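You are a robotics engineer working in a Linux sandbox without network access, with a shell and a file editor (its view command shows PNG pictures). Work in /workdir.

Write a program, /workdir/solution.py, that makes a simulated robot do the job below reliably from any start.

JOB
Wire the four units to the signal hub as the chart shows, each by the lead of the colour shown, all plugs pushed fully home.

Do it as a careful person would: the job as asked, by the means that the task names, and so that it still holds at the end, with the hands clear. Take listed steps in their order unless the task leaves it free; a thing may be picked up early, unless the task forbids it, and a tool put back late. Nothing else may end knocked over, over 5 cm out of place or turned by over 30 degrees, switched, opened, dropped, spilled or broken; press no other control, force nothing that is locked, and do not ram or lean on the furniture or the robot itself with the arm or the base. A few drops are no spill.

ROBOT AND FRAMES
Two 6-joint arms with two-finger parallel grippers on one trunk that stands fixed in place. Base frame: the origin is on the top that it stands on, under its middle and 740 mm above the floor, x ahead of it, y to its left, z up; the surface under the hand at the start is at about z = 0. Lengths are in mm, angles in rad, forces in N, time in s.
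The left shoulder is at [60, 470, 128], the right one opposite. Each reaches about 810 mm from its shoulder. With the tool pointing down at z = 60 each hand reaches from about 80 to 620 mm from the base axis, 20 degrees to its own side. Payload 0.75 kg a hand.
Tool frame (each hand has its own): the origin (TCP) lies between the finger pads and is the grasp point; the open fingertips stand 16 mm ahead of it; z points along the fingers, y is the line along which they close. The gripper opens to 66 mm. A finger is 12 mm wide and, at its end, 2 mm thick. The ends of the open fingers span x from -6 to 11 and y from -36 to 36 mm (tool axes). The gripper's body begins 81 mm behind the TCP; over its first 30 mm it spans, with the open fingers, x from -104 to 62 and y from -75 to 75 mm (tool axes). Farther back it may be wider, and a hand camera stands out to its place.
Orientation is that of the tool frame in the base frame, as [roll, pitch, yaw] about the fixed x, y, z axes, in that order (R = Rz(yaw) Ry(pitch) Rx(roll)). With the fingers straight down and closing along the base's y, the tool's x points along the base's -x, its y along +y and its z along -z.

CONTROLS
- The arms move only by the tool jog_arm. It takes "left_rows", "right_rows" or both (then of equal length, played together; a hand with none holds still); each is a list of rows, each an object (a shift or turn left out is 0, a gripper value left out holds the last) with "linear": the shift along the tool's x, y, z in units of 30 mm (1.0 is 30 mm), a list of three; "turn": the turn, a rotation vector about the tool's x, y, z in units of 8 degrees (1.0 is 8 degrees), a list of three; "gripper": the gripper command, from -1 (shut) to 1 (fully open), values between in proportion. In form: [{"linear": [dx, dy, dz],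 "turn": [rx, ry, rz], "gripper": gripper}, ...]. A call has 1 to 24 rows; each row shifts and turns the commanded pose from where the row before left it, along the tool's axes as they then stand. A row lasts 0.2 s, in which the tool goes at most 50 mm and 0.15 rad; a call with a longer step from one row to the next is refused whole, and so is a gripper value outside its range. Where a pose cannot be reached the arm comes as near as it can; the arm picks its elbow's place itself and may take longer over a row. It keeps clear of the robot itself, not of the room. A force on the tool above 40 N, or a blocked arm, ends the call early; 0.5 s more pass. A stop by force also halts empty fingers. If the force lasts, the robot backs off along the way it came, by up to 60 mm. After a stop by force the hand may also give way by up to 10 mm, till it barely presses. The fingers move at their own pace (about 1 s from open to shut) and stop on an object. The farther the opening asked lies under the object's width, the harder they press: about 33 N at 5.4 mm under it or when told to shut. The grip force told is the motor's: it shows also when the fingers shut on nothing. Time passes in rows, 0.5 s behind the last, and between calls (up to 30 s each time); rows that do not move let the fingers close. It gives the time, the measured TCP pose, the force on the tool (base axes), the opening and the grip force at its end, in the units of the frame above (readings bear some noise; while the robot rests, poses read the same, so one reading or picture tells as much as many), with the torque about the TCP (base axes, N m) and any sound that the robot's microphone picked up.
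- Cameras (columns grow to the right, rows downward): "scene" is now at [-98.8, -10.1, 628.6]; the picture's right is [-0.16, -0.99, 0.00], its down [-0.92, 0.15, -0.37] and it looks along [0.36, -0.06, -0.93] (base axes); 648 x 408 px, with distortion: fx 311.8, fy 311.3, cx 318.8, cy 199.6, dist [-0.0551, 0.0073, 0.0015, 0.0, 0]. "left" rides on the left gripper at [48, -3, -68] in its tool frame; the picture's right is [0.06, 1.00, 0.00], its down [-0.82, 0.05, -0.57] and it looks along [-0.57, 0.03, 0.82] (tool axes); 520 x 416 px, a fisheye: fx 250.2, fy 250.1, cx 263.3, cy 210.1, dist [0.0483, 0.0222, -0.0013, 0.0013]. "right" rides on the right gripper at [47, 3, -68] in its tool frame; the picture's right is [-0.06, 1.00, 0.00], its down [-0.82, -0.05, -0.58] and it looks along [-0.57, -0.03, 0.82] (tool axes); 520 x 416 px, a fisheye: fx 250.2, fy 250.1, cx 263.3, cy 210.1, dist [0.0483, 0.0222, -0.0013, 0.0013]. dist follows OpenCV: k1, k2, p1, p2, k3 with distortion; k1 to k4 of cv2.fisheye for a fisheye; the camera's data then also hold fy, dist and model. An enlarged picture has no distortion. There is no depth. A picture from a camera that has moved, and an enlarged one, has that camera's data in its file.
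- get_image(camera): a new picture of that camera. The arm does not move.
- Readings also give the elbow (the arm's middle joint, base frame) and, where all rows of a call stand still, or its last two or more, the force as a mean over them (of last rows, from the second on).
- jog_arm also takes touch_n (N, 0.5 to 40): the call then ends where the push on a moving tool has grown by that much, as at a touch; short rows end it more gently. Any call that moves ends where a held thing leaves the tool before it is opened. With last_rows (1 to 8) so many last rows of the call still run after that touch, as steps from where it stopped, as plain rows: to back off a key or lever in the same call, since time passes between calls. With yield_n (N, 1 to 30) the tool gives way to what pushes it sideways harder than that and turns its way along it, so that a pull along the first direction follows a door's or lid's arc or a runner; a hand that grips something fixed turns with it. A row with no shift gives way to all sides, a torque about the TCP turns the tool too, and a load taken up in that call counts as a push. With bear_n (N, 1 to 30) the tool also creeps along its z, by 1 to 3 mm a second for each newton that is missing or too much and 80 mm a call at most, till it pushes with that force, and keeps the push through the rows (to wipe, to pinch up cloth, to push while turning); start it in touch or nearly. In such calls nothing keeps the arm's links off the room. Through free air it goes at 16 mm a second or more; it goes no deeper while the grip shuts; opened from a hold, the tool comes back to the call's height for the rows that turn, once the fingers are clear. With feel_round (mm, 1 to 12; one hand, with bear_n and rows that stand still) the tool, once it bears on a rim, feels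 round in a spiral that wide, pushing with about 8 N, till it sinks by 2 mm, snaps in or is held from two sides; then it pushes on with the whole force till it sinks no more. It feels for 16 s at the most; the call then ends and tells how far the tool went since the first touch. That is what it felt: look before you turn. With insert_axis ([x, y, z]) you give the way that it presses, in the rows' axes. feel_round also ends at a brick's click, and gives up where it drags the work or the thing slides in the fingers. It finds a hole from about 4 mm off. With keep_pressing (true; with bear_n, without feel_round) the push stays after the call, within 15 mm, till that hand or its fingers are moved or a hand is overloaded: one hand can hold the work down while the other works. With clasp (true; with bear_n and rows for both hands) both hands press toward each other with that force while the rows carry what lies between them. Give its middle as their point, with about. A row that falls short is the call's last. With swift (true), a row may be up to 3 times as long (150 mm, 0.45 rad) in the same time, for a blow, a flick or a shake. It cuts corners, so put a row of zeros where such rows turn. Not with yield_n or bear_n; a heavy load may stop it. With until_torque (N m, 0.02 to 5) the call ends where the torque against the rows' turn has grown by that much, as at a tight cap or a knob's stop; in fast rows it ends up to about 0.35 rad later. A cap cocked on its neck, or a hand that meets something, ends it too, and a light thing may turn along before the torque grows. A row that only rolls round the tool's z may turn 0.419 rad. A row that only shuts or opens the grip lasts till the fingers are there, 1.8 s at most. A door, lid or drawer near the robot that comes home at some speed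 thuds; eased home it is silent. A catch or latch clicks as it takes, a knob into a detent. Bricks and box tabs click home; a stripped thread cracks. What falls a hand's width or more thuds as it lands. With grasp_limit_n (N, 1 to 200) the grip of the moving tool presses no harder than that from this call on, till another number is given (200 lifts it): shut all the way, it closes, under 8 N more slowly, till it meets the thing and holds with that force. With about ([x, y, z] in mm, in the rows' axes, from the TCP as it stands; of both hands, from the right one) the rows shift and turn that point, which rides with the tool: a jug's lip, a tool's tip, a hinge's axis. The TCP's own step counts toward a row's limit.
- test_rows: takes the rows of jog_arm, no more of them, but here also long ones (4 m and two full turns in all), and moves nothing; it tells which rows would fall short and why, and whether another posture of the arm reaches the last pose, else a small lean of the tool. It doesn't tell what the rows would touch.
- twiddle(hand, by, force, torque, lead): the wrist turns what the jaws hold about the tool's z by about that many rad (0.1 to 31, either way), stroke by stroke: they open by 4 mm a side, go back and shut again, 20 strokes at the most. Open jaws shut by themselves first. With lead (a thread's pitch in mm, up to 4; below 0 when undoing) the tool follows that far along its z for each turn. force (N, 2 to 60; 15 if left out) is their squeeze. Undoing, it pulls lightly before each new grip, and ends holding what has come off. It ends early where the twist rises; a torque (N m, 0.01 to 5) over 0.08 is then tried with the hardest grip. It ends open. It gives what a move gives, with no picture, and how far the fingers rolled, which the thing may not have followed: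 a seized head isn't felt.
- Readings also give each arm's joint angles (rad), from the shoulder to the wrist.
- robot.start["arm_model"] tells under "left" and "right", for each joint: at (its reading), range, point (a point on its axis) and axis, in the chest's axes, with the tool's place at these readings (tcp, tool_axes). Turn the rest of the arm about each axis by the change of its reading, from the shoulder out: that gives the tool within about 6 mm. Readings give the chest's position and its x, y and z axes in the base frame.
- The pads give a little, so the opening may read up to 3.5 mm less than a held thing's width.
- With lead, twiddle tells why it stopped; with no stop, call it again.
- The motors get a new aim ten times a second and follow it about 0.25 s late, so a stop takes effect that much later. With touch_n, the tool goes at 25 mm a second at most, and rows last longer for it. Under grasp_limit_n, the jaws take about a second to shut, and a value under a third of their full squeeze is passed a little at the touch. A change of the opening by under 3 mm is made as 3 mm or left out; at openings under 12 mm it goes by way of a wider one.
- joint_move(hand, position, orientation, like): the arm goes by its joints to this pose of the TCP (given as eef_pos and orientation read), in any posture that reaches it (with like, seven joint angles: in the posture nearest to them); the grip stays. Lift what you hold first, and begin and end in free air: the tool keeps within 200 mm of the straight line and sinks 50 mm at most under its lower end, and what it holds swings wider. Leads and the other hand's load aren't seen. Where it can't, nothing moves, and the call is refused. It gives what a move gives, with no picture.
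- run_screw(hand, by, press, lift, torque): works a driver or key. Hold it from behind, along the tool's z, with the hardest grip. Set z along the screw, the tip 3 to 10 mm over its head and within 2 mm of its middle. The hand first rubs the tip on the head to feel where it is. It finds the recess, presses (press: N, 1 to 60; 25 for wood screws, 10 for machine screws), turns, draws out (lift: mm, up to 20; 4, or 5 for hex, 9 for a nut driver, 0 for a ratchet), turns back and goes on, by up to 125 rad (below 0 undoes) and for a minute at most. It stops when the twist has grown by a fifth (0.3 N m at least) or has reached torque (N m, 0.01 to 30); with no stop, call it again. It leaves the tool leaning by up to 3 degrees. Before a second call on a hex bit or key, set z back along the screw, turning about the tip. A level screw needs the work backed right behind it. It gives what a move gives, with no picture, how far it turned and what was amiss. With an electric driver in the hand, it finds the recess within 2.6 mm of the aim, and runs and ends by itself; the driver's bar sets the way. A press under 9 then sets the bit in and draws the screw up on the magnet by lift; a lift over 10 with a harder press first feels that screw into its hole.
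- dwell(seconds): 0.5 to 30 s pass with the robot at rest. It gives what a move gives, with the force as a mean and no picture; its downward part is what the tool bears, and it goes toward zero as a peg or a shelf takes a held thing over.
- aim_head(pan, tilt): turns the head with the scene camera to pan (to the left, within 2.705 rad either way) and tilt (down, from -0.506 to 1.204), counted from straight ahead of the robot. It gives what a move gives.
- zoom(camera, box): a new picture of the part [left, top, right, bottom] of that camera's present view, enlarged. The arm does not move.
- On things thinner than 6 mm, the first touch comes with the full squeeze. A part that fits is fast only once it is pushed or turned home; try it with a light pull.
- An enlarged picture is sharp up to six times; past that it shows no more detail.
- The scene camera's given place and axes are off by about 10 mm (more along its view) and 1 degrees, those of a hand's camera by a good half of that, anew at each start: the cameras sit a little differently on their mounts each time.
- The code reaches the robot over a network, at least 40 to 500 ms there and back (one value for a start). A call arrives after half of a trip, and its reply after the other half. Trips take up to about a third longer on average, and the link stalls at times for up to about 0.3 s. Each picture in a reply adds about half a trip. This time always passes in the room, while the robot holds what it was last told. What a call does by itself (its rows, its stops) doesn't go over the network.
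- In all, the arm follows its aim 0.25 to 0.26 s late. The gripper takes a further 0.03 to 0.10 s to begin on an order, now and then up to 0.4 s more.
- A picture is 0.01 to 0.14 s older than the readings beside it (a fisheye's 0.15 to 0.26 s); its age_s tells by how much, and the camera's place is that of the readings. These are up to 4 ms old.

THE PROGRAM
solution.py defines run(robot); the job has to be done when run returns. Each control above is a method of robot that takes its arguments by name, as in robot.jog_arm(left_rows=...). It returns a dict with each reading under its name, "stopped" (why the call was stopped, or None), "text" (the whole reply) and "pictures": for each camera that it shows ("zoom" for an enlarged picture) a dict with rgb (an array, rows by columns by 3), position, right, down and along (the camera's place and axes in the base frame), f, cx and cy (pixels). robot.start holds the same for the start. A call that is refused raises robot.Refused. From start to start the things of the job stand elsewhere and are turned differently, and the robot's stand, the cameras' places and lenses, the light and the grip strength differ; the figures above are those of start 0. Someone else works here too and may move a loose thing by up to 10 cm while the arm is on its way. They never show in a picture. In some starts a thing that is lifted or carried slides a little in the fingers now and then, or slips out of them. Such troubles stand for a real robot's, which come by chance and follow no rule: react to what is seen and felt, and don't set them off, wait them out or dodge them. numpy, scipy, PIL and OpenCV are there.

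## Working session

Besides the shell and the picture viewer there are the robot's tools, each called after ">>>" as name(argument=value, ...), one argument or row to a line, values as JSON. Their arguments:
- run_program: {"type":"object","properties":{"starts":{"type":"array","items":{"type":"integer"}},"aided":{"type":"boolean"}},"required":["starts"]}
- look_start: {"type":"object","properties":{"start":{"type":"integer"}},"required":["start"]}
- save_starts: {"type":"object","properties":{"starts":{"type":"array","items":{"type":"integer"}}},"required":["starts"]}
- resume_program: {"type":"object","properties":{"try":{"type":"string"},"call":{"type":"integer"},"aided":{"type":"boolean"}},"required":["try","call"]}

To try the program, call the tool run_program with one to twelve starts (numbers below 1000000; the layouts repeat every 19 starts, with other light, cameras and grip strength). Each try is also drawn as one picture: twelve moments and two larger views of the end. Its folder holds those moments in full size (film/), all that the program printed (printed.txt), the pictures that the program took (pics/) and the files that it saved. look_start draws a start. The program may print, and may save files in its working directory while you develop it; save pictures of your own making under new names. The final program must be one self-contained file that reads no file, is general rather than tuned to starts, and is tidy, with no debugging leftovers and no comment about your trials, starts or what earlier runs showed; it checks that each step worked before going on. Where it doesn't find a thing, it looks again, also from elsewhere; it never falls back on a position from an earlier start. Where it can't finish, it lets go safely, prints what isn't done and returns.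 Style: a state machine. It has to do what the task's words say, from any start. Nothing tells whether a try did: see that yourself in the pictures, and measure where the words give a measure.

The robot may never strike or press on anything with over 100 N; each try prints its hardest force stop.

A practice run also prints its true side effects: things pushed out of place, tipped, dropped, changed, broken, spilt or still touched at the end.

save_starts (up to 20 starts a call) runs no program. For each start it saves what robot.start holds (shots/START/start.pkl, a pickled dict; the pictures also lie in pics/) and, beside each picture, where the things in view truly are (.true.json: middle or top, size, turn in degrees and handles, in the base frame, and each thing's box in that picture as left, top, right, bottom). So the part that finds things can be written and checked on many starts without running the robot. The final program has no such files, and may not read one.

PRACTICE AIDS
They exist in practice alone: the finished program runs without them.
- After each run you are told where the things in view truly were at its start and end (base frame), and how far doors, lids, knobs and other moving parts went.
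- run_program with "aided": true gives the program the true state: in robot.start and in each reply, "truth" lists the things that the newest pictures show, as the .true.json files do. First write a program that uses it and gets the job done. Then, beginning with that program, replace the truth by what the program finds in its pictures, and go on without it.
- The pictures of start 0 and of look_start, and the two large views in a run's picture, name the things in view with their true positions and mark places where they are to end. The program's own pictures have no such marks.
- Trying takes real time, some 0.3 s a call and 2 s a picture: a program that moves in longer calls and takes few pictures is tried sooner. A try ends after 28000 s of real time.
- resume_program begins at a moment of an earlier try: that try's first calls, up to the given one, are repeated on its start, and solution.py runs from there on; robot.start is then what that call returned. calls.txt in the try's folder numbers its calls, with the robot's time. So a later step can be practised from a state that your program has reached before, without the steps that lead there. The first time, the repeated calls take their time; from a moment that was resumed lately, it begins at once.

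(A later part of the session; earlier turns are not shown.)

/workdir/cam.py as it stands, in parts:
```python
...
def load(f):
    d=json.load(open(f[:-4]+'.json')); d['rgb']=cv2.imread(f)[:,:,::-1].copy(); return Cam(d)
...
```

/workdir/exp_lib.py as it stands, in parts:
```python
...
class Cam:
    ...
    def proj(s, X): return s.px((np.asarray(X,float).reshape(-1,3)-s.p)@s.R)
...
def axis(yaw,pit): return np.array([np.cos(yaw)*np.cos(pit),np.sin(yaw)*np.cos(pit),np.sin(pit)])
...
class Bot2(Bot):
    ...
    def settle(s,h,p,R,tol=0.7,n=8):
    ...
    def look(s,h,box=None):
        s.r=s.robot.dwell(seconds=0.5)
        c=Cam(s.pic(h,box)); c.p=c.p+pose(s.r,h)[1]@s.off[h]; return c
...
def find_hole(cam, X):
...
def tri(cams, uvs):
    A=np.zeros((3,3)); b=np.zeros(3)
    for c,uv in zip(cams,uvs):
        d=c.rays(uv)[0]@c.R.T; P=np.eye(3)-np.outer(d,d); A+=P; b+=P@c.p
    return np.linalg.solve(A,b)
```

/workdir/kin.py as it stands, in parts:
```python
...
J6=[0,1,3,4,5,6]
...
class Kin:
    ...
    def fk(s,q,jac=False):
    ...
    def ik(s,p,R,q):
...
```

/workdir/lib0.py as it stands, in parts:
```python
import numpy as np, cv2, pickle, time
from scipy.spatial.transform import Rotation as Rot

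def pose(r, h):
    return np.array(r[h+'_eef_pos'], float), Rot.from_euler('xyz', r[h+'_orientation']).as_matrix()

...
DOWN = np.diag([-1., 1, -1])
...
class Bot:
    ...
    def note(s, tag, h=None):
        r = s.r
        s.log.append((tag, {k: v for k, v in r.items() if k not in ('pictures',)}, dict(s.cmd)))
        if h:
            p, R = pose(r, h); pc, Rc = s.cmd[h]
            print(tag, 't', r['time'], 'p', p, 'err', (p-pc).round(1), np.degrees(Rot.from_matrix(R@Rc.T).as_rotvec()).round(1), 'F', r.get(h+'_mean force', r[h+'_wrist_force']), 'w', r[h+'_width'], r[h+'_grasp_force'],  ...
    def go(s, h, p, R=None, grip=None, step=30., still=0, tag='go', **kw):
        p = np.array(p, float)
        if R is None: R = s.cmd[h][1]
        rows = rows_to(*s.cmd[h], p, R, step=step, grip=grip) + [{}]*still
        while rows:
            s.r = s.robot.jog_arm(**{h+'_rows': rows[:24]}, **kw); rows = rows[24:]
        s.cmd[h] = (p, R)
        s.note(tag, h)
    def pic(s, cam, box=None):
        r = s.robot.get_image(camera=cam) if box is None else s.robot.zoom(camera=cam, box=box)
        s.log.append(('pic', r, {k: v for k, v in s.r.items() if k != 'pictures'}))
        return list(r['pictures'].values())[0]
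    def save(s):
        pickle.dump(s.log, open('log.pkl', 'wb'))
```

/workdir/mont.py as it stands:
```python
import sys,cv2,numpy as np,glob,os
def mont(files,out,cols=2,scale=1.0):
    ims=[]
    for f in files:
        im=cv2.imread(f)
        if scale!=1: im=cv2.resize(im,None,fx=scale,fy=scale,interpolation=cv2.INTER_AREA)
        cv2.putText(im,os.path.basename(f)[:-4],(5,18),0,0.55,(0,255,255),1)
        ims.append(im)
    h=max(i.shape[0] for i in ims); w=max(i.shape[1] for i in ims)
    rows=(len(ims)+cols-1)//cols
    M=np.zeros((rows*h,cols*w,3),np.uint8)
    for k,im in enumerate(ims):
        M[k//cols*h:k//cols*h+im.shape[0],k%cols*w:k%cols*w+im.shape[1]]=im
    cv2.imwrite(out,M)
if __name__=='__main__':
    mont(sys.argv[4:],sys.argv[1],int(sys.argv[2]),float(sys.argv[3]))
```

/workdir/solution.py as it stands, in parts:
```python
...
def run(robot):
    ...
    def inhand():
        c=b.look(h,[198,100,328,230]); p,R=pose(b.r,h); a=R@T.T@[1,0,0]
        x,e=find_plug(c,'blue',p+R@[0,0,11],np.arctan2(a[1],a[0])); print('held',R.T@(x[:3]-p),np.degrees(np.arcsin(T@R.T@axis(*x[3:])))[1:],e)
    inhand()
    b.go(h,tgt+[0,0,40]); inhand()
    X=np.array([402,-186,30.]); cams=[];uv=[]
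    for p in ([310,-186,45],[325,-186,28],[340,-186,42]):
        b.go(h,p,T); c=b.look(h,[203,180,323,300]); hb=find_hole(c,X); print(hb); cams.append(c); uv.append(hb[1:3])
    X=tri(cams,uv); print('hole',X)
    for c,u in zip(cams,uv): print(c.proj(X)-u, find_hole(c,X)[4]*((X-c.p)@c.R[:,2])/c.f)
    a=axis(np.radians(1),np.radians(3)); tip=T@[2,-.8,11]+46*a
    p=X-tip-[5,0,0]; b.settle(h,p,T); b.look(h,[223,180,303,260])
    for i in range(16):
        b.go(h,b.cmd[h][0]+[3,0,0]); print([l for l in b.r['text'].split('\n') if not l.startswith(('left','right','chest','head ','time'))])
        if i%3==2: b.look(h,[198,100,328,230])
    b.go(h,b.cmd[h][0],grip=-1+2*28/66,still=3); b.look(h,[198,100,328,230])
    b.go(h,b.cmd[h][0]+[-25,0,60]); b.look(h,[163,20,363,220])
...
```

```bash
cd /workdir; sed -n '20,34p' runs/010_start1/printed.txt | grep -v '^\[\]' ;  python3 mont.py tmp/m.png 4 0.6 $(ls runs/010_start1/pics/*.png | tail -12 )
```

```text
held [ 2.6 -0.8 11. ] [0.6 2.9] 0.5861204205999078
go t 38.9 p [ 310.1 -187.8   45.6] err [ 0.1 -1.8  0.6] [ 0.3 -0.2  0.1] F [-2.4, -5.8, -1.2] w 13.6 33.1 
(np.float64(25.620078993836483), 278.8507385253906, 325.75860595703125, 40.50386428833008, 43.13697814941406)
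go t 40.8 p [ 323.4 -188.1   30.4] err [-1.6 -2.1  2.4] [-0.  -0.  -0.3] F [-3.7, -5.7, 1.0] w 13.6 33.2 
(np.float64(31.69326361927466), 282.61163330078125, 393.8011169433594, 46.68561553955078, 48.80134963989258)
go t 42.7 p [ 339.4 -186.5   41.5] err [-0.6 -0.5 -0.5] [ 0.1 -0.1  0.1] F [-4.0, -4.7, -1.3] w 13.6 32.8 
(np.float64(36.507106342728996), 258.9938659667969, 281.87542724609375, 46.33924102783203, 50.83713912963867)
hole [ 404.3 -188.7   33.3]
[[-1.2  2.2]] 7.312980669552146
[[-1.2 -0.6]] 7.320111275773805
[[ 2.7 -1.9]] 7.284838749814971
settle 7 [ 350.3 -189.9   42.3] [-0.8 -1.2  0.5]
go t 51.9 p [ 350.7 -191.1   39.6] err [-2.   0.1  1.8] [ 0.2 -0.2  0.3] F [-4.5, -5.9, 1.6] w 13.6 33.7 
go t 52.6 p [ 353.5 -192.5   38.5] err [-2.2 -1.3  0.7] [ 0.  -0.1  0.3] F [-4.9, -6.9, 0.7] w 13.6 33.1 
```

View /workdir/tmp/m.png

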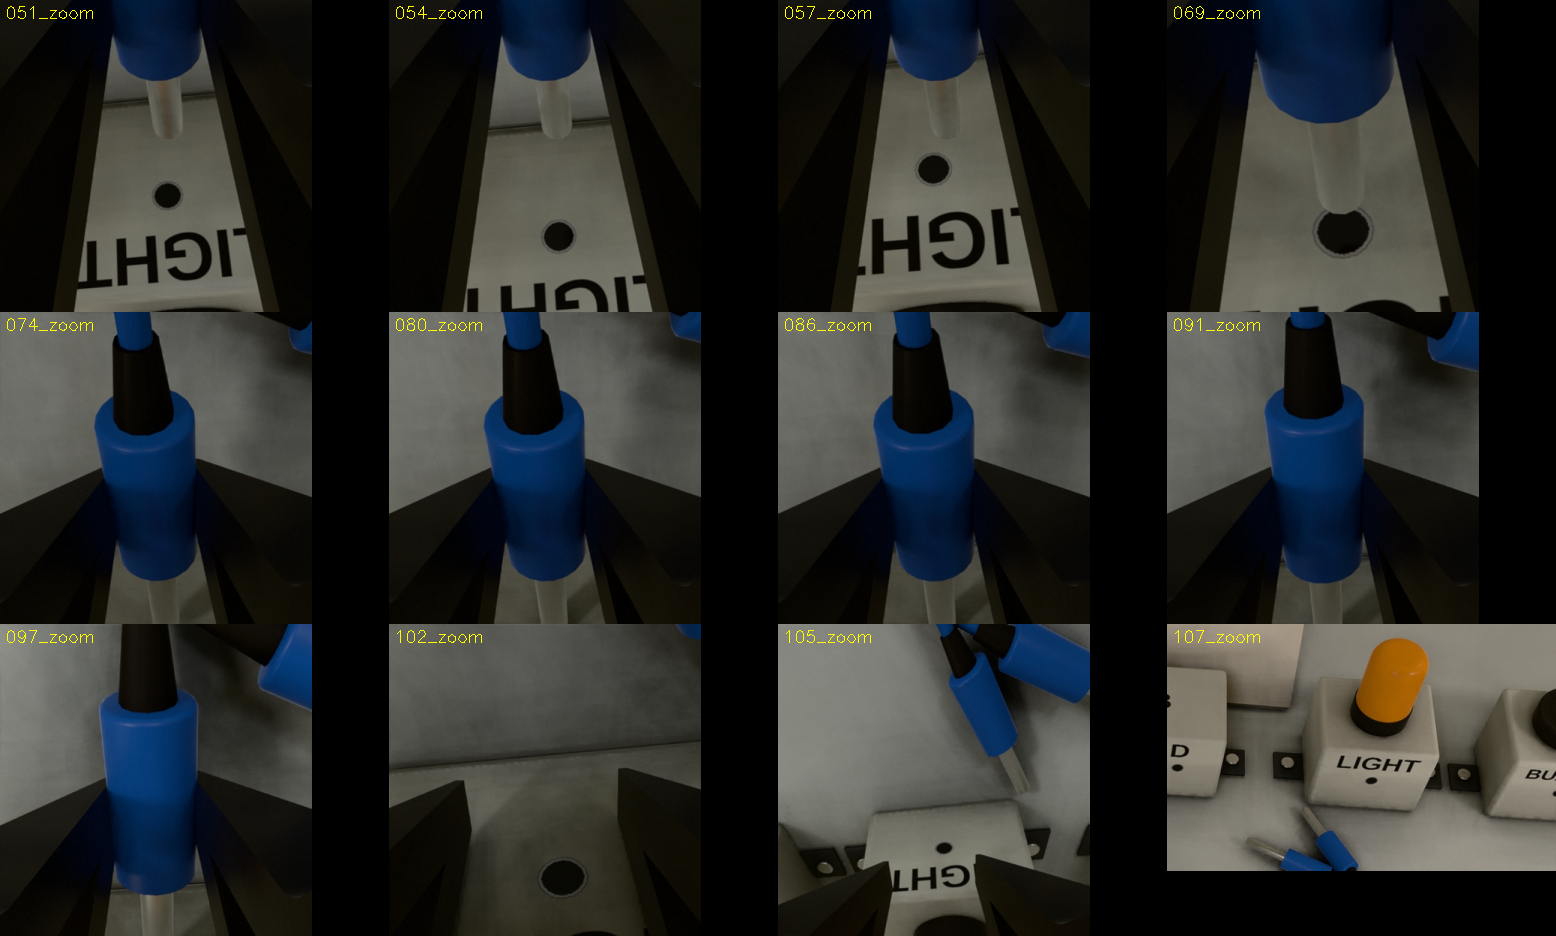

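```bash
cd /workdir; cat > a4.py <<'EOF'
from cam import *; from kin import *; from lib0 import pose
st=pickle.load(open('shots/1/start.pkl','rb')); K=Kin(st,'right')
log=pickle.load(open(f'runs/010_start1/log.pkl','rb'))
for e in [e for e in log if e[0]!='pic'][-19:-2]:
    r=e[1]; q=np.array(r['right_joint angles'])[J6]; p,R=pose(r,'right')
    p1,R1,J,_=K.fk(q,True); qi=K.ik(p,R,q); qc=K.ik(*e[2]['right'],q)
    tau=(J*np.array([1e-3]*3+[1]*3)[:,None]).T@np.r_[r['right_wrist_force'],r['right_moment']]
    print('lag',((qc-qi)*1e3).round().astype(int),'tau',-tau.round(2),r['right_moment'])
print(J)
EOF
python3 a4.py
```

```text
lag [-4 10 -8  3  3 -2] tau [ 0.39  0.04 -2.24 -0.09 -1.29  0.06] [0.01, -0.09, 0.07]
lag [ -3   9 -11   3   3  -1] tau [ 0.59 -0.56 -3.02 -0.11 -1.67  0.11] [-0.12, -0.02, 0.07]
lag [-3  8 -8  0  4  0] tau [ 0.58 -0.84 -3.09 -0.17 -1.49  0.05] [0.03, -0.11, 0.07]
lag [ -3   9 -10   0   4   1] tau [-0.09 -0.87 -2.99 -0.34 -1.33  0.08] [0.02, -0.09, 0.09]
lag [ -6  11 -11  -1   5  -2] tau [-0.05 -0.12 -3.63 -0.45 -1.8   0.01] [0.2, -0.2, 0.09]
lag [-13   9 -13  -6   2  -3] tau [-0.54 -0.2  -3.73 -0.57 -1.81  0.02] [0.13, -0.21, 0.07]
lag [-20  10 -15 -10  -2  -9] tau [-0.74 -0.56 -5.31 -0.9  -2.49  0.  ] [0.25, -0.2, 0.1]
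lag [-26   9 -19 -12   0 -10] tau [-1.   -1.1  -5.9  -1.06 -2.68  0.  ] [0.17, -0.15, 0.07]
lag [-32   8 -20 -17  -4 -12] tau [-1.53 -1.01 -6.54 -1.28 -2.97 -0.01] [0.21, -0.22, 0.07]
lag [-39   8 -21 -17  -8 -19] tau [-2.33 -1.27 -7.18 -1.72 -3.16 -0.09] [0.24, -0.18, -0.01]
lag [-44   5 -25 -19  -7 -22] tau [-2.52 -1.89 -8.23 -1.94 -3.58 -0.13] [0.21, -0.17, -0.06]
lag [-47   5 -28 -25 -10 -22] tau [-2.97 -1.97 -8.9  -2.18 -3.86 -0.15] [0.26, -0.19, -0.07]
lag [-51   5 -33 -26 -10 -23] tau [-2.82 -2.7  -9.66 -2.25 -4.18 -0.13] [0.17, -0.09, -0.08]
lag [-55   3 -37 -29 -10 -31] tau [ -3.65  -2.85 -10.39  -2.63  -4.41  -0.19] [0.25, -0.13, -0.11]
lag [-58  -2 -34 -36 -17 -30] tau [ -3.52  -3.63 -12.03  -2.87  -5.17  -0.27] [0.26, -0.14, -0.19]
lag [-61   1 -39 -40 -19 -29] tau [ -3.76  -4.18 -12.89  -3.03  -5.49  -0.23] [0.27, -0.12, -0.15]
lag [  4   0  -5 -13  -4   9] tau [ 0.13 -1.   -2.41 -0.36 -1.2  -0.05] [-0.07, 0.12, -0.08]
[[-276.24  -63.82 -249.92 -111.81  -87.94    0.06]
 [ 335.43  -67.31 -263.59   62.81 -176.86   -0.09]
 [   0.   -431.25 -288.36  -43.17  -29.66    0.03]
 [   0.     -0.73   -0.73    0.56   -0.83    0.35]
 [   0.      0.69    0.69    0.59    0.46   -0.02]
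 [   1.      0.      0.     -0.59   -0.32   -0.94]]
```

```bash
cd /workdir; cat > exp_hole.py <<'EOF'
    X=np.array([402,-186,30.]); cams=[];uv=[]
    for p in ([310,-186,45],[325,-186,28],[340,-186,42]):
        b.go(h,p,T); c=b.look(h,[203,180,323,300]); hb=find_hole(c,X); cams.append(c); uv.append(hb[1:3])
    X=tri(cams,uv); print('hole',X)
    a=axis(np.radians(1),np.radians(3)); tip=T@[2.5,-.8,11]+46*a
    extra=lambda: print([l for l in b.r['text'].split('\n') if not l.startswith(('left','right','chest','head ','time'))])
EOF
cat lib0.py kin.py exp_lib.py exp_grasp.py exp_hole.py > solution.py; cat >> solution.py <<'EOF'
    for dy,dz in((0,0),(2.5,0),(0,2.5),(-2.5,-2.5)):
        p=X-tip+[0,dy,dz]; b.go(h,p-[15,0,0],T); b.settle(h,p-[10,0,0],T,1.5); b.settle(h,p-[3,0,0],T); b.look(h,[203,130,323,250])
        b.r=robot.jog_arm(right_rows=[{}]*4,bear_n=20,feel_round=4,insert_axis=(T.T@[1,0,0]).tolist())
        b.note('feel',h); extra(); b.look(h,[203,130,323,250]); b.note('after',h)
        b.cmd[h]=pose(b.r,h)
        b.go(h,p-[15,0,0],T,step=8); extra(); b.look(h,[203,130,323,250])
    b.save()
EOF
sed -i 's/^    b = Bot2(robot); h=.right.$/&; print=lambda *a: None/' solution.py; python3 - <<'EOF'
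s=open('/workdir/solution.py').read()
s=s.replace("; print=lambda *a: None","")
s=s.replace("    X=tri(cams,uv); print('hole',X)","    X=tri(cams,uv); print('=====hole',X)")
s=s.replace("import numpy as np, cv2, pickle, time\n","import numpy as np, cv2, pickle, time, builtins\n_f=open('out.txt','w')\ndef print(*a): builtins.print(*a,file=_f,flush=True)\n",1)
open('/workdir/solution.py','w').write(s)
s=open('/workdir/lib0.py').read()
s=s.replace("import numpy as np, cv2, pickle, time\n","import numpy as np, cv2, pickle, time, builtins\n_f=open('out.txt','w')\ndef print(*a): builtins.print(*a,file=_f,flush=True)\n",1)
open('/workdir/lib0.py','w').write(s)
EOF
```

```text
(no output)
```

>>> run_program(
  starts=[1],
  aided=true,
)

```text
start 1: the program ran to its end; ended at 140 s after 121 calls; force stops 1, the hardest at 40 N; side effects: tr blue lead a is still touched; picture: runs/011_start1/film.png
truly, at the start (base frame, mm): yellow jack lead middle [127.0, -172.0, 3.0]; yellow jack plug middle [179.0, -20.0, 8.0], turned -16.0 degrees; yellow jack plug middle [218.0, -40.0, 8.0], turned -21.0 degrees; red jack lead middle [207.0, 310.0, 3.0]; red jack plug middle [164.0, 154.0, 8.0], turned 169.0 degrees; red jack plug middle [208.0, 149.0, 8.0], turned -3.0 degrees; blue jack lead middle [323.0, -293.0, 3.0]; blue jack plug middle [300.0, -134.0, 8.0], turned 174.0 degrees; blue jack plug middle [344.0, -134.0, 8.0], turned 158.0 degrees; green jack lead middle [313.0, 345.0, 3.0]; green jack plug middle [330.0, 185.0, 8.0], turned -178.0 degrees; green jack plug middle [373.0, 196.0, 8.0], turned 17.0 degrees; wiring chart middle [595.0, 71.0, 133.0], turned -91.0 degrees
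truly, at the end (base frame, mm): yellow jack lead middle [127.0, -172.0, 3.0]; yellow jack plug middle [179.0, -20.0, 8.0], turned -16.0 degrees; yellow jack plug middle [218.0, -40.0, 8.0], turned -21.0 degrees; red jack lead middle [207.0, 310.0, 3.0]; red jack plug middle [164.0, 154.0, 8.0], turned 169.0 degrees; red jack plug middle [208.0, 149.0, 8.0], turned -3.0 degrees; blue jack lead middle [238.0, -233.0, 4.0]; blue jack plug middle [350.0, -184.0, 41.0], turned 9.0 degrees; blue jack plug middle [363.0, -135.0, 8.0], turned -43.0 degrees; green jack lead middle [313.0, 345.0, 3.0]; green jack plug middle [330.0, 185.0, 8.0], turned -178.0 degrees; green jack plug middle [373.0, 196.0, 8.0], turned 17.0 degrees; wiring chart middle [595.0, 71.0, 133.0], turned -91.0 degrees; output hub middle [300.0, 625.0, 25.0], turned -90.0 degrees; large bearing middle [215.0, 670.0, 5.0], turned 180.0 degrees
```

```bash
cd /workdir; sed -n '/=====/,$p' runs/011_start1/out.txt | grep -v '^\[\]' ;  python3 mont.py tmp/m.png 6 0.45 $(ls runs/011_start1/pics/*.png | tail -12 )
```

```text
=====hole [ 407.1 -188.9   32.2]
go t 43.0 p [ 343.4 -189.4   41. ] err [-1.  -0.5  0.1] [-0.3 -0.2  0.2] F [-4.1, -4.7, -1.6] w 13.6 33.5 
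settle 1 [ 349.2 -189.8   40.4] [-0.2 -0.9 -0.5]
settle 5 [ 355.8 -188.9   41.3] [-0.6 -0.   0.4]
feel t 56.0 p [ 380.6 -189.8   43.9] err [26.9  0.7 -0.7] [-0.7  2.4  1.3] F [-11.88, -7.26, 0.04] w 13.6 32.8 stopped in row 4 (right hand): it sank and bears again, or is held from two sides; the commanded pose is now the measured one
['the right tool went since the first touch: [10.0, -0.3, 0.4]', 'stopped in row 4 (right hand): it sank and bears again, or is held from two sides; the commanded pose is now the measured one']
after t 57.0 p [ 380.5 -189.9   43.9] err [26.8  0.6 -0.7] [-0.7  2.4  1.4] F [-0.07, -0.24, -0.21] w 13.6 33.1 
go t 58.7 p [ 345.6 -189.2   38. ] err [ 1.2 -0.3 -2.9] [-0.3  0.5 -0.3] F [6.9, 8.0, -1.8] w 13.6 32.8 
go t 60.6 p [ 344.7 -188.3   37.9] err [ 0.3 -1.9 -3. ] [-0.1  0.4 -0.2] F [2.0, 1.4, -2.3] w 13.6 32.7 
settle 2 [ 349.5 -185.2   41. ] [0.1 1.2 0.1]
settle 2 [ 356.3 -186.7   40.4] [-0.1 -0.3 -0.5]
feel t 82.3 p [ 365.8 -180.9   48.4] err [ 6.6  2.6 -0.4] [-1.1  2.4  1.4] F [-14.51, -1.52, -2.55] w 13.6 32.9 
['the right tool went since the first touch: [5.2, 0.5, 2.5]']
after t 83.4 p [ 365.8 -180.7   48.7] err [ 6.6  2.8 -0.1] [-1.1  2.4  1.4] F [-16.27, -5.86, -8.0] w 13.6 33.4 
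go t 84.6 p [ 366.  -191.2   50. ] err [21.6 -4.8  9.1] [ 0.4 -1.8 -1.2] F [6.1, 8.5, -2.7] w 13.6 32.4 
go t 86.5 p [ 366.1 -192.8   52. ] err [21.7 -3.9  8.6] [ 1.  -2.1 -1.4] F [5.3, 8.5, -3.9] w 13.6 33.3 
settle 7 [ 349.5 -189.7   43.2] [ 0.1 -0.8 -0.2]
settle 6 [ 356.9 -189.    43.5] [ 0.5 -0.1  0.1]
feel t 112.0 p [ 396.2 -192.8   53.3] err [64.  -8.1 25.2] [1.1 0.1 0.4] F [-14.75, -3.56, -1.28] w 13.6 32.9 stopped in row 4 (right hand): the force on the tool passed its limit at 40 N (the readings are from after the stop); the commanded pose is now the measured one
['the right tool went since the first touch: [30.4, -3.7, 13.4]', 'stops so far: 1, the hardest at 40 N', 'stopped in row 4 (right hand): the force on the tool passed its limit at 40 N (the readings are from after the stop); the commanded pose is now the measured one']
after t 113.0 p [ 396.2 -192.8   53.4] err [64.  -8.1 25.3] [1.1 0.1 0.4] F [-0.66, -0.53, 0.88] w 13.6 32.5 
go t 115.1 p [ 353.1 -190.3   46.3] err [ 8.7 -1.4  2.9] [ 0.1 -0.7 -0.6] F [7.4, 6.7, 2.2] w 13.6 33.3 
['stops so far: 1, the hardest at 40 N']
go t 117.0 p [ 352.1 -190.1   44.4] err [7.7 1.3 6. ] [ 0.5 -1.1 -0.2] F [7.8, 5.6, 7.8] w 13.6 32.9 
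settle 7 [ 343.6 -196.    34.1] [-5.8 -4.6 -4.3]
settle 6 [ 356.5 -190.9   38.4] [ 0.1  0.5 -0. ]
feel t 135.4 p [ 396.7 -185.3   40.3] err [41.   6.6 -2.4] [0.9 2.6 2. ] F [-13.29, -6.08, 2.66] w 13.6 33.0 stopped in row 4 (right hand): it sank and bears again, or is held from two sides; the commanded pose is now the measured one
['the right tool went since the first touch: [27.0, 4.2, -0.7]', 'stops so far: 1, the hardest at 40 N', 'stopped in row 4 (right hand): it sank and bears again, or is held from two sides; the commanded pose is now the measured one']
after t 136.5 p [ 396.7 -185.4   40.4] err [41.   6.5 -2.3] [0.9 2.5 1.9] F [-1.64, -2.01, 1.96] w 13.6 33.1 
go t 138.5 p [ 350.9 -190.5   40.4] err [6.5 0.9 2. ] [ 0.7 -0.4 -0.4] F [7.4, 5.7, 1.1] w 13.6 32.9 
['stops so far: 1, the hardest at 40 N']
```

View /workdir/tmp/m.png

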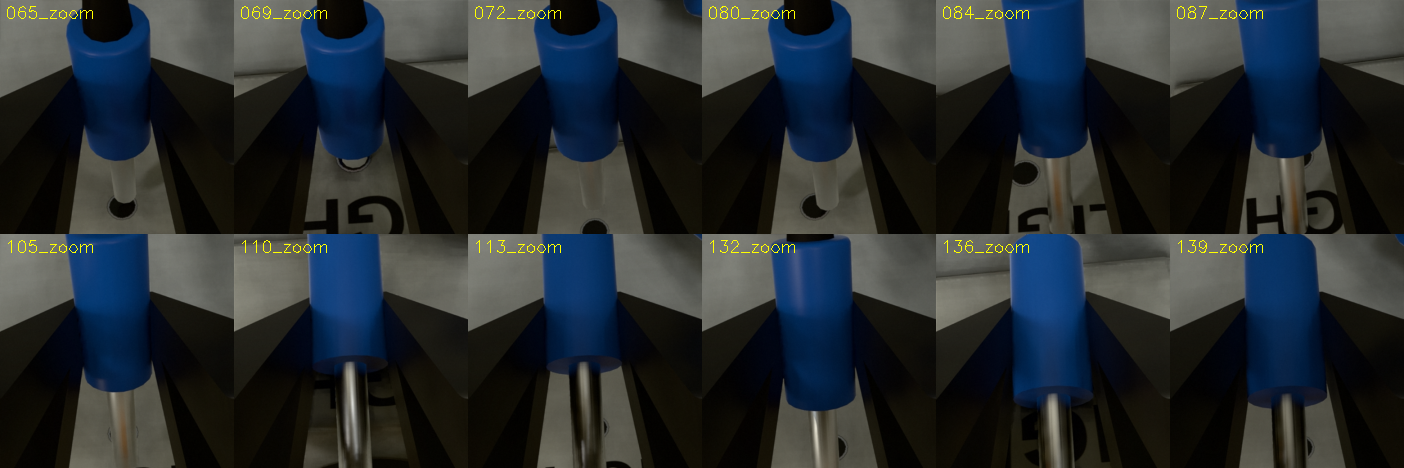

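```bash
cd /workdir; cat lib0.py kin.py exp_lib.py > solution.py; cat >> solution.py <<'EOF'
def box(cam,P):
    uv=cam.proj(P); H,W=cam.rgb.shape[:2]
    lo=np.clip(uv.min(0),0,[W,H]); hi=np.clip(uv.max(0),0,[W,H])
    return [int(lo[0]),int(lo[1]),int(hi[0]),int(hi[1])]
def run(robot):
    b = Bot2(robot)
    for h,s in(('left',1),('right',-1)): b.go(h,[250,s*430,280],DOWN)
    b.r=robot.aim_head(pan=0,tilt=0.98); b.r=robot.dwell(seconds=.5)
    c=Cam(b.pic('scene'))
    for y in(-300,0,300):
        b.pic('scene',box(c,[[x,y+d,32] for x in(260,500) for d in(-180,180)]))
    for y in(-300,0,300):
        b.pic('scene',box(c,[[x,y+d,0] for x in(20,300) for d in(-180,180)]))
    b.save()
EOF
```

```text
(no output)
```

>>> run_program(
  starts=[4,11],
  aided=true,
)

```text
start 4: the program ran to its end; ended at 10 s after 11 calls; force stops 0; side effects: none; picture: runs/012_start4/film.png
truly, at the start (base frame, mm): yellow jack lead middle [217.0, -237.0, 3.0]; yellow jack plug middle [178.0, -81.0, 8.0], turned 17.0 degrees; yellow jack plug middle [221.0, -76.0, 8.0], turned 12.0 degrees; red jack lead middle [201.0, 268.0, 3.0]; red jack plug middle [145.0, 116.0, 8.0], turned 164.0 degrees; red jack plug middle [188.0, 107.0, 8.0], turned -8.0 degrees; blue jack lead middle [346.0, -210.0, 3.0]; blue jack plug middle [278.0, -68.0, 8.0], turned -158.0 degrees; blue jack plug middle [318.0, -50.0, 8.0], turned -166.0 degrees; green jack lead middle [311.0, 272.0, 3.0]; green jack plug middle [297.0, 112.0, 8.0], turned 171.0 degrees; green jack plug middle [342.0, 114.0, 8.0], turned 6.0 degrees; wiring chart middle [596.0, 15.0, 133.0], turned -89.0 degrees
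truly, at the end (base frame, mm): yellow jack lead middle [217.0, -237.0, 3.0]; yellow jack plug middle [178.0, -81.0, 8.0], turned 17.0 degrees; yellow jack plug middle [221.0, -76.0, 8.0], turned 12.0 degrees; red jack lead middle [201.0, 268.0, 3.0]; red jack plug middle [145.0, 116.0, 8.0], turned 164.0 degrees; red jack plug middle [188.0, 107.0, 8.0], turned -8.0 degrees; blue jack lead middle [346.0, -210.0, 3.0]; blue jack plug middle [278.0, -68.0, 8.0], turned -158.0 degrees; blue jack plug middle [318.0, -50.0, 8.0], turned -166.0 degrees; green jack lead middle [311.0, 272.0, 3.0]; green jack plug middle [297.0, 112.0, 8.0], turned 171.0 degrees; green jack plug middle [342.0, 114.0, 8.0], turned 6.0 degrees; output hub middle [300.0, 625.0, 25.0], turned -90.0 degrees; large bearing middle [215.0, 670.0, 5.0], turned 180.0 degrees; three-armed cover middle [421.0, 680.0, 9.0], turned -90.0 degrees; lobed disc middle [300.0, 726.0, 9.0], turned -73.0 degrees

start 11: the program ran to its end; ended at 9 s after 11 calls; force stops 0; side effects: none; picture: runs/012_start11/film.png
truly, at the start (base frame, mm): yellow jack lead middle [155.0, -248.0, 3.0]; yellow jack plug middle [60.0, -118.0, 8.0], turned 39.0 degrees; yellow jack plug middle [99.0, -98.0, 8.0], turned 33.0 degrees; red jack lead middle [153.0, 203.0, 3.0]; red jack plug middle [79.0, 58.0, 8.0], turned 146.0 degrees; red jack plug middle [122.0, 46.0, 8.0], turned 156.0 degrees; blue jack lead middle [236.0, -165.0, 3.0]; blue jack plug middle [188.0, -12.0, 8.0], turned -176.0 degrees; blue jack plug middle [231.0, -5.0, 8.0], turned 167.0 degrees; green jack lead middle [230.0, 340.0, 3.0]; green jack plug middle [229.0, 178.0, 8.0], turned 8.0 degrees; green jack plug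 middle [279.0, 187.0, 8.0], turned 113.0 degrees; wiring chart middle [515.0, -20.0, 133.0], turned -91.0 degrees
truly, at the end (base frame, mm): yellow jack lead middle [155.0, -248.0, 3.0]; yellow jack plug middle [60.0, -118.0, 8.0], turned 39.0 degrees; yellow jack plug middle [99.0, -98.0, 8.0], turned 33.0 degrees; red jack lead middle [153.0, 203.0, 3.0]; red jack plug middle [79.0, 58.0, 8.0], turned 146.0 degrees; red jack plug middle [122.0, 46.0, 8.0], turned 156.0 degrees; blue jack lead middle [236.0, -165.0, 3.0]; blue jack plug middle [188.0, -12.0, 8.0], turned -176.0 degrees; blue jack plug middle [231.0, -5.0, 8.0], turned 167.0 degrees; green jack lead middle [230.0, 340.0, 3.0]; green jack plug middle [229.0, 178.0, 8.0], turned 8.0 degrees; green jack plug middle [279.0, 187.0, 8.0], turned 113.0 degrees; output hub middle [200.0, 625.0, 25.0], turned -90.0 degrees; three-armed cover middle [321.0, 680.0, 9.0], turned -90.0 degrees; large bearing middle [115.0, 670.0, 5.0], turned 180.0 degrees; lobed disc middle [200.0, 726.0, 9.0], turned -73.0 degrees
```

```bash
cd /workdir; python3 mont.py tmp/m.png 3 0.7 $(ls runs/012_start4/pics/*.png | tail -7|head -5 ) $(ls runs/012_start11/pics/*.png | tail -7|head -4 )
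```

```text
(no output)
```

View /workdir/tmp/m.png

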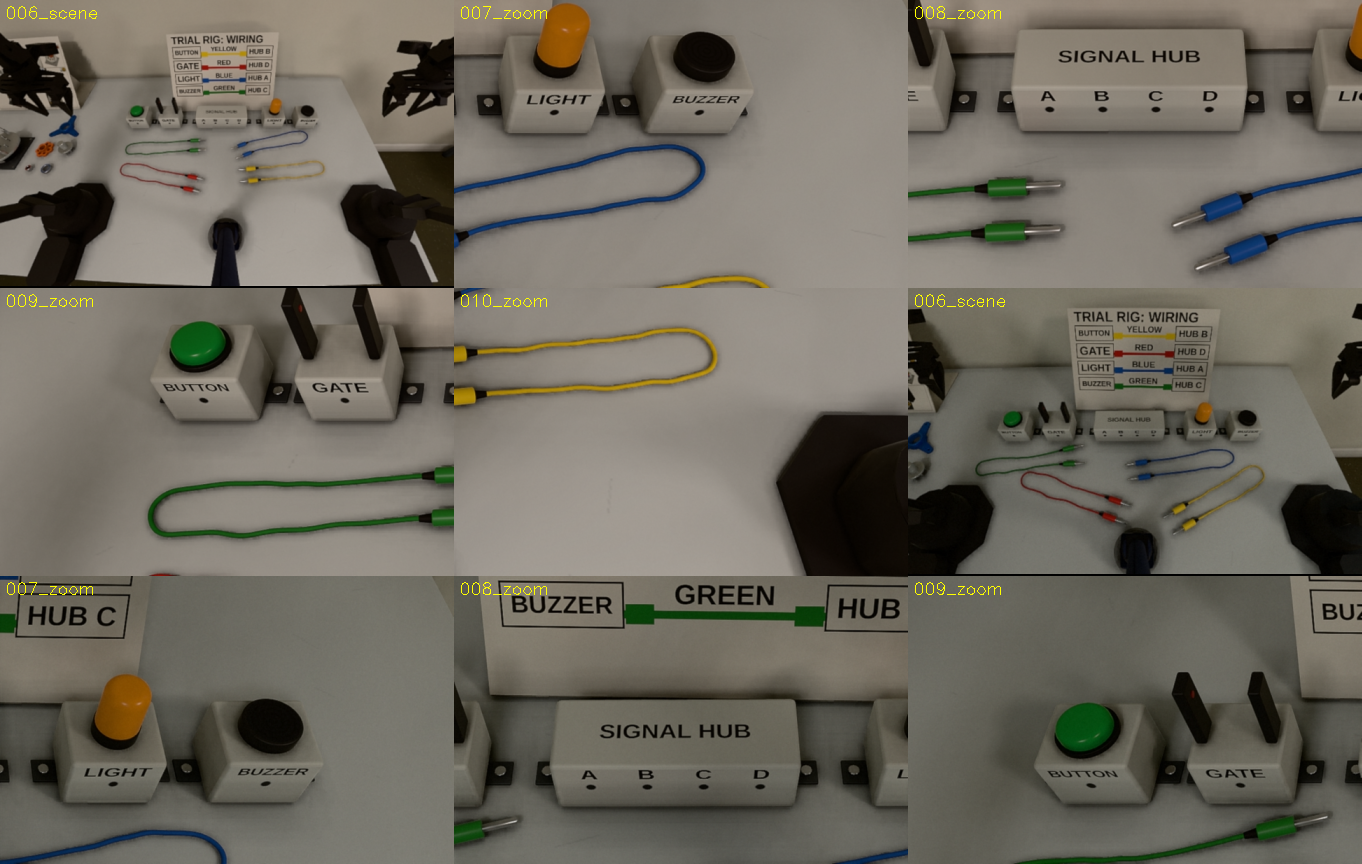

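```bash
mkdir -p /workdir/src; cd /workdir/src; cat > a_head.py <<'EOF'
"""Wire four units to the signal hub as the chart shows.

Lengths are in mm and angles in rad unless a name says otherwise; places are in the base frame.
"""
import itertools
from dataclasses import dataclass, field

import cv2
import numpy as np
from scipy.optimize import least_squares, linear_sum_assignment
from scipy.spatial.transform import Rotation

# A plug: pin, coloured handle, black boot. Its place is the middle of the handle.
HANDLE_RADIUS = 7.5
HANDLE_LENGTH = 32.0
PIN_LENGTH = 30.0
BOOT_LENGTH = 12.0
TIP_AHEAD = HANDLE_LENGTH / 2 + PIN_LENGTH
HUES = {"red": 4.0, "yellow": 48.0, "green": 124.0, "blue": 214.0}

# The boxes of the rig, each with its sockets in the face that looks at the robot.
SOCKET_HEIGHT = 32.0
SOCKET_RADIUS = 3.6
HUB_PITCH = 46.0

UP = np.array([0.0, 0.0, 1.0])
SIDE = {"left": 1.0, "right": -1.0}

EOF
cat > b_geom.py <<'EOF'

# ---------------------------------------------------------------- geometry

def unit(v):
    return np.asarray(v, float) / np.linalg.norm(v)


def turn(axis, angle):
    """Rotation matrix about a unit axis."""
    x, y, z = axis
    k = np.array([[0.0, -z, y], [z, 0.0, -x], [-y, x, 0.0]])
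    return np.eye(3) + np.sin(angle) * k + (1.0 - np.cos(angle)) * k @ k


def rotvec(matrix):
    return Rotation.from_matrix(matrix).as_rotvec()


def from_rotvec(vector):
    return Rotation.from_rotvec(vector).as_matrix()


def direction(yaw, pitch=0.0):
    return np.array([np.cos(yaw) * np.cos(pitch), np.sin(yaw) * np.cos(pitch), np.sin(pitch)])


def yaw_of(v):
    return float(np.arctan2(v[1], v[0]))


def wrap(angle):
    return (angle + np.pi) % (2 * np.pi) - np.pi


class View:
    """A picture with its lens and its place."""

    def __init__(self, picture):
        self.rgb = picture["rgb"]
        self.size = np.array(self.rgb.shape[1::-1])
        self.focal = np.array([picture["f"], picture.get("fy", picture["f"])])
        self.centre = np.array([picture["cx"], picture["cy"]])
        self.fisheye = picture.get("model") == "fisheye"
        self.dist = np.array(picture.get("dist", np.zeros(5)), float)
        self.p = np.array(picture["position"], float)
        self.R = Rotation.from_matrix(np.c_[picture["right"], picture["down"], picture["along"]]).as_matrix()

    def project(self, points):
        local = (np.reshape(points, (-1, 3)) - self.p) @ self.R
        k = self.dist
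        if self.fisheye:
            r = np.hypot(local[:, 0], local[:, 1]) + 1e-9
            t = np.arctan2(r, local[:, 2])
            flat = local[:, :2] * (t * np.polyval([*k[::-1], 1.0], t * t) / r)[:, None]
        else:
            flat = local[:, :2] / np.maximum(local[:, 2:], 1e-3)
            if k.any():
                x, y = flat.T
                r2 = x * x + y * y
                radial = 1 + r2 * (k[0] + r2 * (k[1] + r2 * k[4]))
                flat = np.c_[x * radial + 2 * k[2] * x * y + k[3] * (r2 + 2 * x * x),
                             y * radial + 2 * k[3] * x * y + k[2] * (r2 + 2 * y * y)]
        return flat * self.focal + self.centre

    def rays(self, pixels):
        pixels = np.asarray(pixels, float).reshape(-1, 1, 2)
        lens = np.array([[self.focal[0], 0, self.centre[0]], [0, self.focal[1], self.centre[1]], [0, 0, 1]])
        undistort = cv2.fisheye.undistortPoints if self.fisheye else cv2.undistortPoints
        rays = np.c_[undistort(pixels, lens, self.dist).reshape(-1, 2), np.ones(len(pixels))]
        return rays / np.linalg.norm(rays, axis=1)[:, None] @ self.R.T

    def on_plane(self, pixels, point, normal=UP):
        rays = self.rays(pixels)
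        return self.p + rays * ((np.asarray(point) - self.p) @ normal / (rays @ normal))[:, None]

    def scale(self, point):
        """Pixels to the millimetre at a point."""
        return self.focal[0] / max((point - self.p) @ self.R[:, 2], 1.0)

    def shows(self, pixels, margin=0.0):
        return np.all((pixels >= margin) & (pixels <= self.size - 1 - margin), axis=-1)

    def box(self, points):
        """The part of the picture that holds the points, for an enlargement."""
        pixels = self.project(points)
        low = np.clip(np.floor(pixels.min(0)), 0, self.size - 24)
        high = np.clip(np.ceil(pixels.max(0)), low + 24, self.size)
        return [int(v) for v in (*low, *high)]

    def flatten(self, origin, right, down, shape):
        """The picture of a plane: pixel (row, column) shows origin + column * right + row * down."""
        rows, columns = np.mgrid[:shape[0], :shape[1]]
        points = origin + columns[..., None] * right + rows[..., None] * down
        pixels = self.project(points).reshape(*shape, 2).astype(np.float32)
        image = cv2.remap(self.rgb, pixels, None, cv2.INTER_LINEAR, borderMode=cv2.BORDER_REPLICATE)
        return image, self.shows(pixels)

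EOF
cat > c_rig.py <<'EOF'

# ---------------------------------------------------------------- seeing the rig and the chart

def disc(radius):
    size = 2 * max(int(round(radius)), 1) + 1
    return cv2.getStructuringElement(cv2.MORPH_ELLIPSE, (size, size))


def smooth(rgb, sigma=0.8):
    return cv2.GaussianBlur(rgb.astype(np.float32), (0, 0), sigma)


def darkness(rgb, reach):
    """How much darker than its surroundings each pixel is (0 to 1), for marks up to `reach` pixels wide."""
    value = smooth(rgb, 0.7).max(2)
    size = int(reach) | 1
    ground = cv2.morphologyEx(cv2.GaussianBlur(value, (0, 0), 1.0), cv2.MORPH_CLOSE, np.ones((size, size)))
    return np.clip(1.0 - value / np.maximum(ground, 1.0), 0.0, 1.0)


def colour_mask(rgb, colour):
    hsv = cv2.cvtColor(smooth(rgb), cv2.COLOR_RGB2HSV)
    off = np.abs((hsv[..., 0] - HUES[colour] + 180) % 360 - 180)
    return (off < (22 if colour in ("red", "yellow") else 38)) & (hsv[..., 1] > 0.5) & (hsv[..., 1] * hsv[..., 2] > 16)


def dark_spots(rgb, smallest, largest):
    """Solid dark ovals on a pale ground, as (pixel, long diameter, short diameter)."""
    dark = darkness(rgb, 1.6 * largest + 3)
    colours = smooth(rgb)
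    count, labels, stats, _ = cv2.connectedComponentsWithStats((dark > 0.42).astype(np.uint8))
    spots = []
    for i in range(1, count):
        x, y, w, h, area = stats[i]
        if area < 6 or max(w, h) > 1.3 * largest or min(x, y) < 3:
            continue
        if x + w > rgb.shape[1] - 3 or y + h > rgb.shape[0] - 3:
            continue
        window = np.s_[y - 3:y + h + 3, x - 3:x + w + 3]
        blob = (labels[window] == i).astype(np.uint8)
        moments = cv2.moments(blob, True)
        spread = np.array([[moments["mu20"], moments["mu11"]], [moments["mu11"], moments["mu02"]]]) / area
        short, long = 4 * np.sqrt(np.linalg.eigvalsh(spread) + 1 / 12)
        fill = area / (np.pi * short * long / 4)
        rim = colours[window][(cv2.dilate(blob, disc(3)) > 0) & (cv2.dilate(blob, disc(1)) == 0)]
        tint = np.percentile(np.ptp(rim, axis=1) / (rim.max(1) + 1), 90)
        if smallest <= long <= largest and short > 0.3 * long and fill > 0.93 and tint < 0.42:
            near = cv2.dilate(blob, disc(1)) * np.clip(dark[window] - 0.15, 0, None)
            weighted = cv2.moments(near.astype(np.float32))
            pixel = np.array([weighted["m10"], weighted["m01"]]) / weighted["m00"] + [x - 3, y - 3]
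            spots.append((pixel, long, short))
    return spots


def socket_candidates(view):
    """Places of the socket-like spots in a picture taken from above."""
    level = [0.0, 0.0, SOCKET_HEIGHT]
    size = 2 * SOCKET_RADIUS * view.scale(view.on_plane(view.size / 2, level)[0])
    found = []
    for pixel, long, _ in dark_spots(view.rgb, 0.6 * size, 1.7 * size):
        place = view.on_plane(pixel, level)[0]
        if 0.75 < long / view.scale(place) / (2 * SOCKET_RADIUS) < 1.4:
            found.append(place)
    return found


def pick_sockets(candidates):
    """The hub's four sockets and the four units' in line with them, each from left to right, or None."""
    spots = []
    for place in candidates:
        if all(np.linalg.norm(place - other) > 4 for other in spots):
            spots.append(place)
    spots = np.array(sorted(spots, key=lambda s: -s[1])).reshape(-1, 3)
    for first, last in itertools.combinations(spots, 2):
        if abs(np.linalg.norm(last - first) / (3 * HUB_PITCH) - 1) > 0.08:
            continue
        gaps = np.linalg.norm(spots[None] - np.linspace(first, last, 4)[:, None], axis=2)
        if gaps.min(1).max() > 2.5:
            continue
        along = unit(last - first)
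        offset = spots - (first + last) / 2
        aside = np.abs(offset @ np.cross(along, UP))
        in_line = (np.abs(offset @ along) > 2.5 * HUB_PITCH) & (aside < 25)
        if in_line.sum() >= 4:
            nearest = np.argsort(np.where(in_line, aside, np.inf))[:4]
            return spots[gaps.argmin(1)], spots[np.sort(nearest)]
    return None


def lettering(dark):
    """The ink of one line of print, cut to its bounds and brought to a standard size."""
    columns = np.flatnonzero((dark > 0.4).any(0))
    rows = np.flatnonzero((dark > 0.4).any(1))
    if len(columns) < 4 or len(rows) < 4:
        return None
    cut = dark[rows[0]:rows[-1] + 1, columns[0]:columns[-1] + 1]
    ink = cv2.GaussianBlur(cv2.resize(cut, (96, 24), interpolation=cv2.INTER_AREA), (0, 0), 1.0)
    return unit((ink - ink.mean()).ravel())


def socket_label(view, place, inward, half_width):
    """The print over a socket."""
    right = np.cross(inward, UP)
    step = 0.25
    shape = (int(21 / step), int(2 * half_width / step))
    image, _ = view.flatten(place - right * half_width + UP * 27, right * step, -UP * step, shape)
    dark = darkness(image, 6 / step)
    count, labels, stats, _ = cv2.connectedComponentsWithStats((dark > 0.4).astype(np.uint8))
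    letters = [i for i in range(1, count) if stats[i, 3] * step > 4 and stats[i, 0] > 0 and stats[i, 1] > 0
               and stats[i, 0] + stats[i, 2] < shape[1]]
    return lettering(dark * cv2.dilate(np.isin(labels, letters).astype(np.uint8), disc(2)))


def chart_lines(rgb, allowed=None):
    """For each colour the two ends (left, right) of the chart's line, in pixels, or None."""
    lines = {}
    for colour in HUES:
        mask = colour_mask(rgb, colour)
        if allowed is not None:
            mask &= allowed
        count, labels, stats, _ = cv2.connectedComponentsWithStats(mask.astype(np.uint8))
        bars = [i for i in range(1, count) if stats[i, 2] > max(3 * stats[i, 3], 25)]
        if not bars:
            return None
        rows, columns = np.nonzero(labels == max(bars, key=lambda i: stats[i, 2]))
        ends = np.array([columns.min(), columns.max()], float)
        lines[colour] = np.c_[ends, np.polyval(np.polyfit(columns, rows, 1), ends)]
    return lines


def chart_words(rgb):
    """For each colour the unit's name left of its line and the socket's letter right of it, or None."""
    lines = chart_lines(rgb)
    if lines is None:
        return None
    order = sorted(lines, key=lambda colour: lines[colour][:, 1].sum())
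    length, pitch, room = 300, 110, 260
    square = [[x, pitch * (row + 1)] for row in range(len(order)) for x in (room, room + length)]
    warp, _ = cv2.findHomography(np.vstack([lines[colour] for colour in order]), np.array(square, float))
    if warp is None:
        return None
    sheet = cv2.warpPerspective(rgb, warp, (length + 2 * room, pitch * 5), borderMode=cv2.BORDER_REPLICATE)
    dark = darkness(sheet, 25)
    _, labels, stats, middles = cv2.connectedComponentsWithStats((dark > 0.4).astype(np.uint8))
    glyph = (stats[:, 3] > 0.2 * pitch) & (stats[:, 3] < 0.6 * pitch) & (stats[:, 4] > 0.25 * stats[:, 2] * stats[:, 3])
    words = {}
    for row, colour in enumerate(order):
        level = glyph & (np.abs(middles[:, 1] - pitch * (row + 0.85)) < 0.3 * pitch)
        name = np.flatnonzero(level & (middles[:, 0] < room - 10) & (middles[:, 0] > 0.12 * room))
        port = np.flatnonzero(level & (middles[:, 0] > room + length + 10) & (middles[:, 0] < length + 1.88 * room))
        if len(name) == 0 or len(port) < 2:
            return None
        letter = [port[np.argmax(middles[port, 0])]]
        words[colour] = [lettering(dark * cv2.dilate(np.isin(labels, part).astype(np.uint8), disc(2)))
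                         for part in (name, letter)]
    return words


def match_print(wanted, offered):
    """For each wanted print the index of the offered one that reads the same, or None if that is in doubt."""
    if any(ink is None for ink in (*wanted, *offered)):
        return None
    likeness = np.array(wanted) @ np.array(offered).T
    rows, columns = linear_sum_assignment(-likeness)
    sure = likeness[rows, columns].min() > 0.45 and np.array_equal(likeness.argmax(1), columns)
    return list(columns) if sure else None

EOF
cd ..; cat > t1.py <<'EOF'
import pickle,sys
exec(''.join(open('src/'+f).read() for f in('a_head.py','b_geom.py','c_rig.py')))
np.set_printoptions(precision=1,suppress=True,linewidth=170)
ims=[]
for s in(4,11):
    log=pickle.load(open(f'runs/012_start{s}/log.pkl','rb'))
    V=[View(list(e[1]['pictures'].values())[0]) for e in log if e[0]=='pic']
    C=sum((socket_candidates(v) for v in V[1:4]),[]); print(len(C))
    hub,un=pick_sockets(C); print(hub[:,:2].T,un[:,:2].T)
    inw=np.cross(UP,unit(un[-1]-un[0]))
    right=np.cross(inw,UP)
    row=[]
    for v,P in((V[3],un[:2].mean(0)),(V[2],hub.mean(0)),(V[1],un[2:].mean(0))):
        row.append(v.flatten(P-right*110+UP*45,right*.5,-UP*.5,(170,440))[0])
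    ims.append(np.hstack(row))
cv2.imwrite('tmp/m.png',np.vstack(ims)[:,:,::-1])
log=pickle.load(open(f'runs/012_start4/log.pkl','rb'))
EOF
python3 t1.py
```

```text
8
[[410.3 410.2 410.1 410. ]
 [ 77.8  30.3 -17.2 -64.9]] [[ 410.9  410.6  409.7  409.4]
 [ 350.3  217.5 -206.4 -342.6]]
9
[[303.1 303.2 303.2 303.3]
 [ 74.7  28.6 -17.6 -63.9]] [[ 302.7  302.9  303.5  303.8]
 [ 339.8  210.6 -201.5 -333.6]]
```

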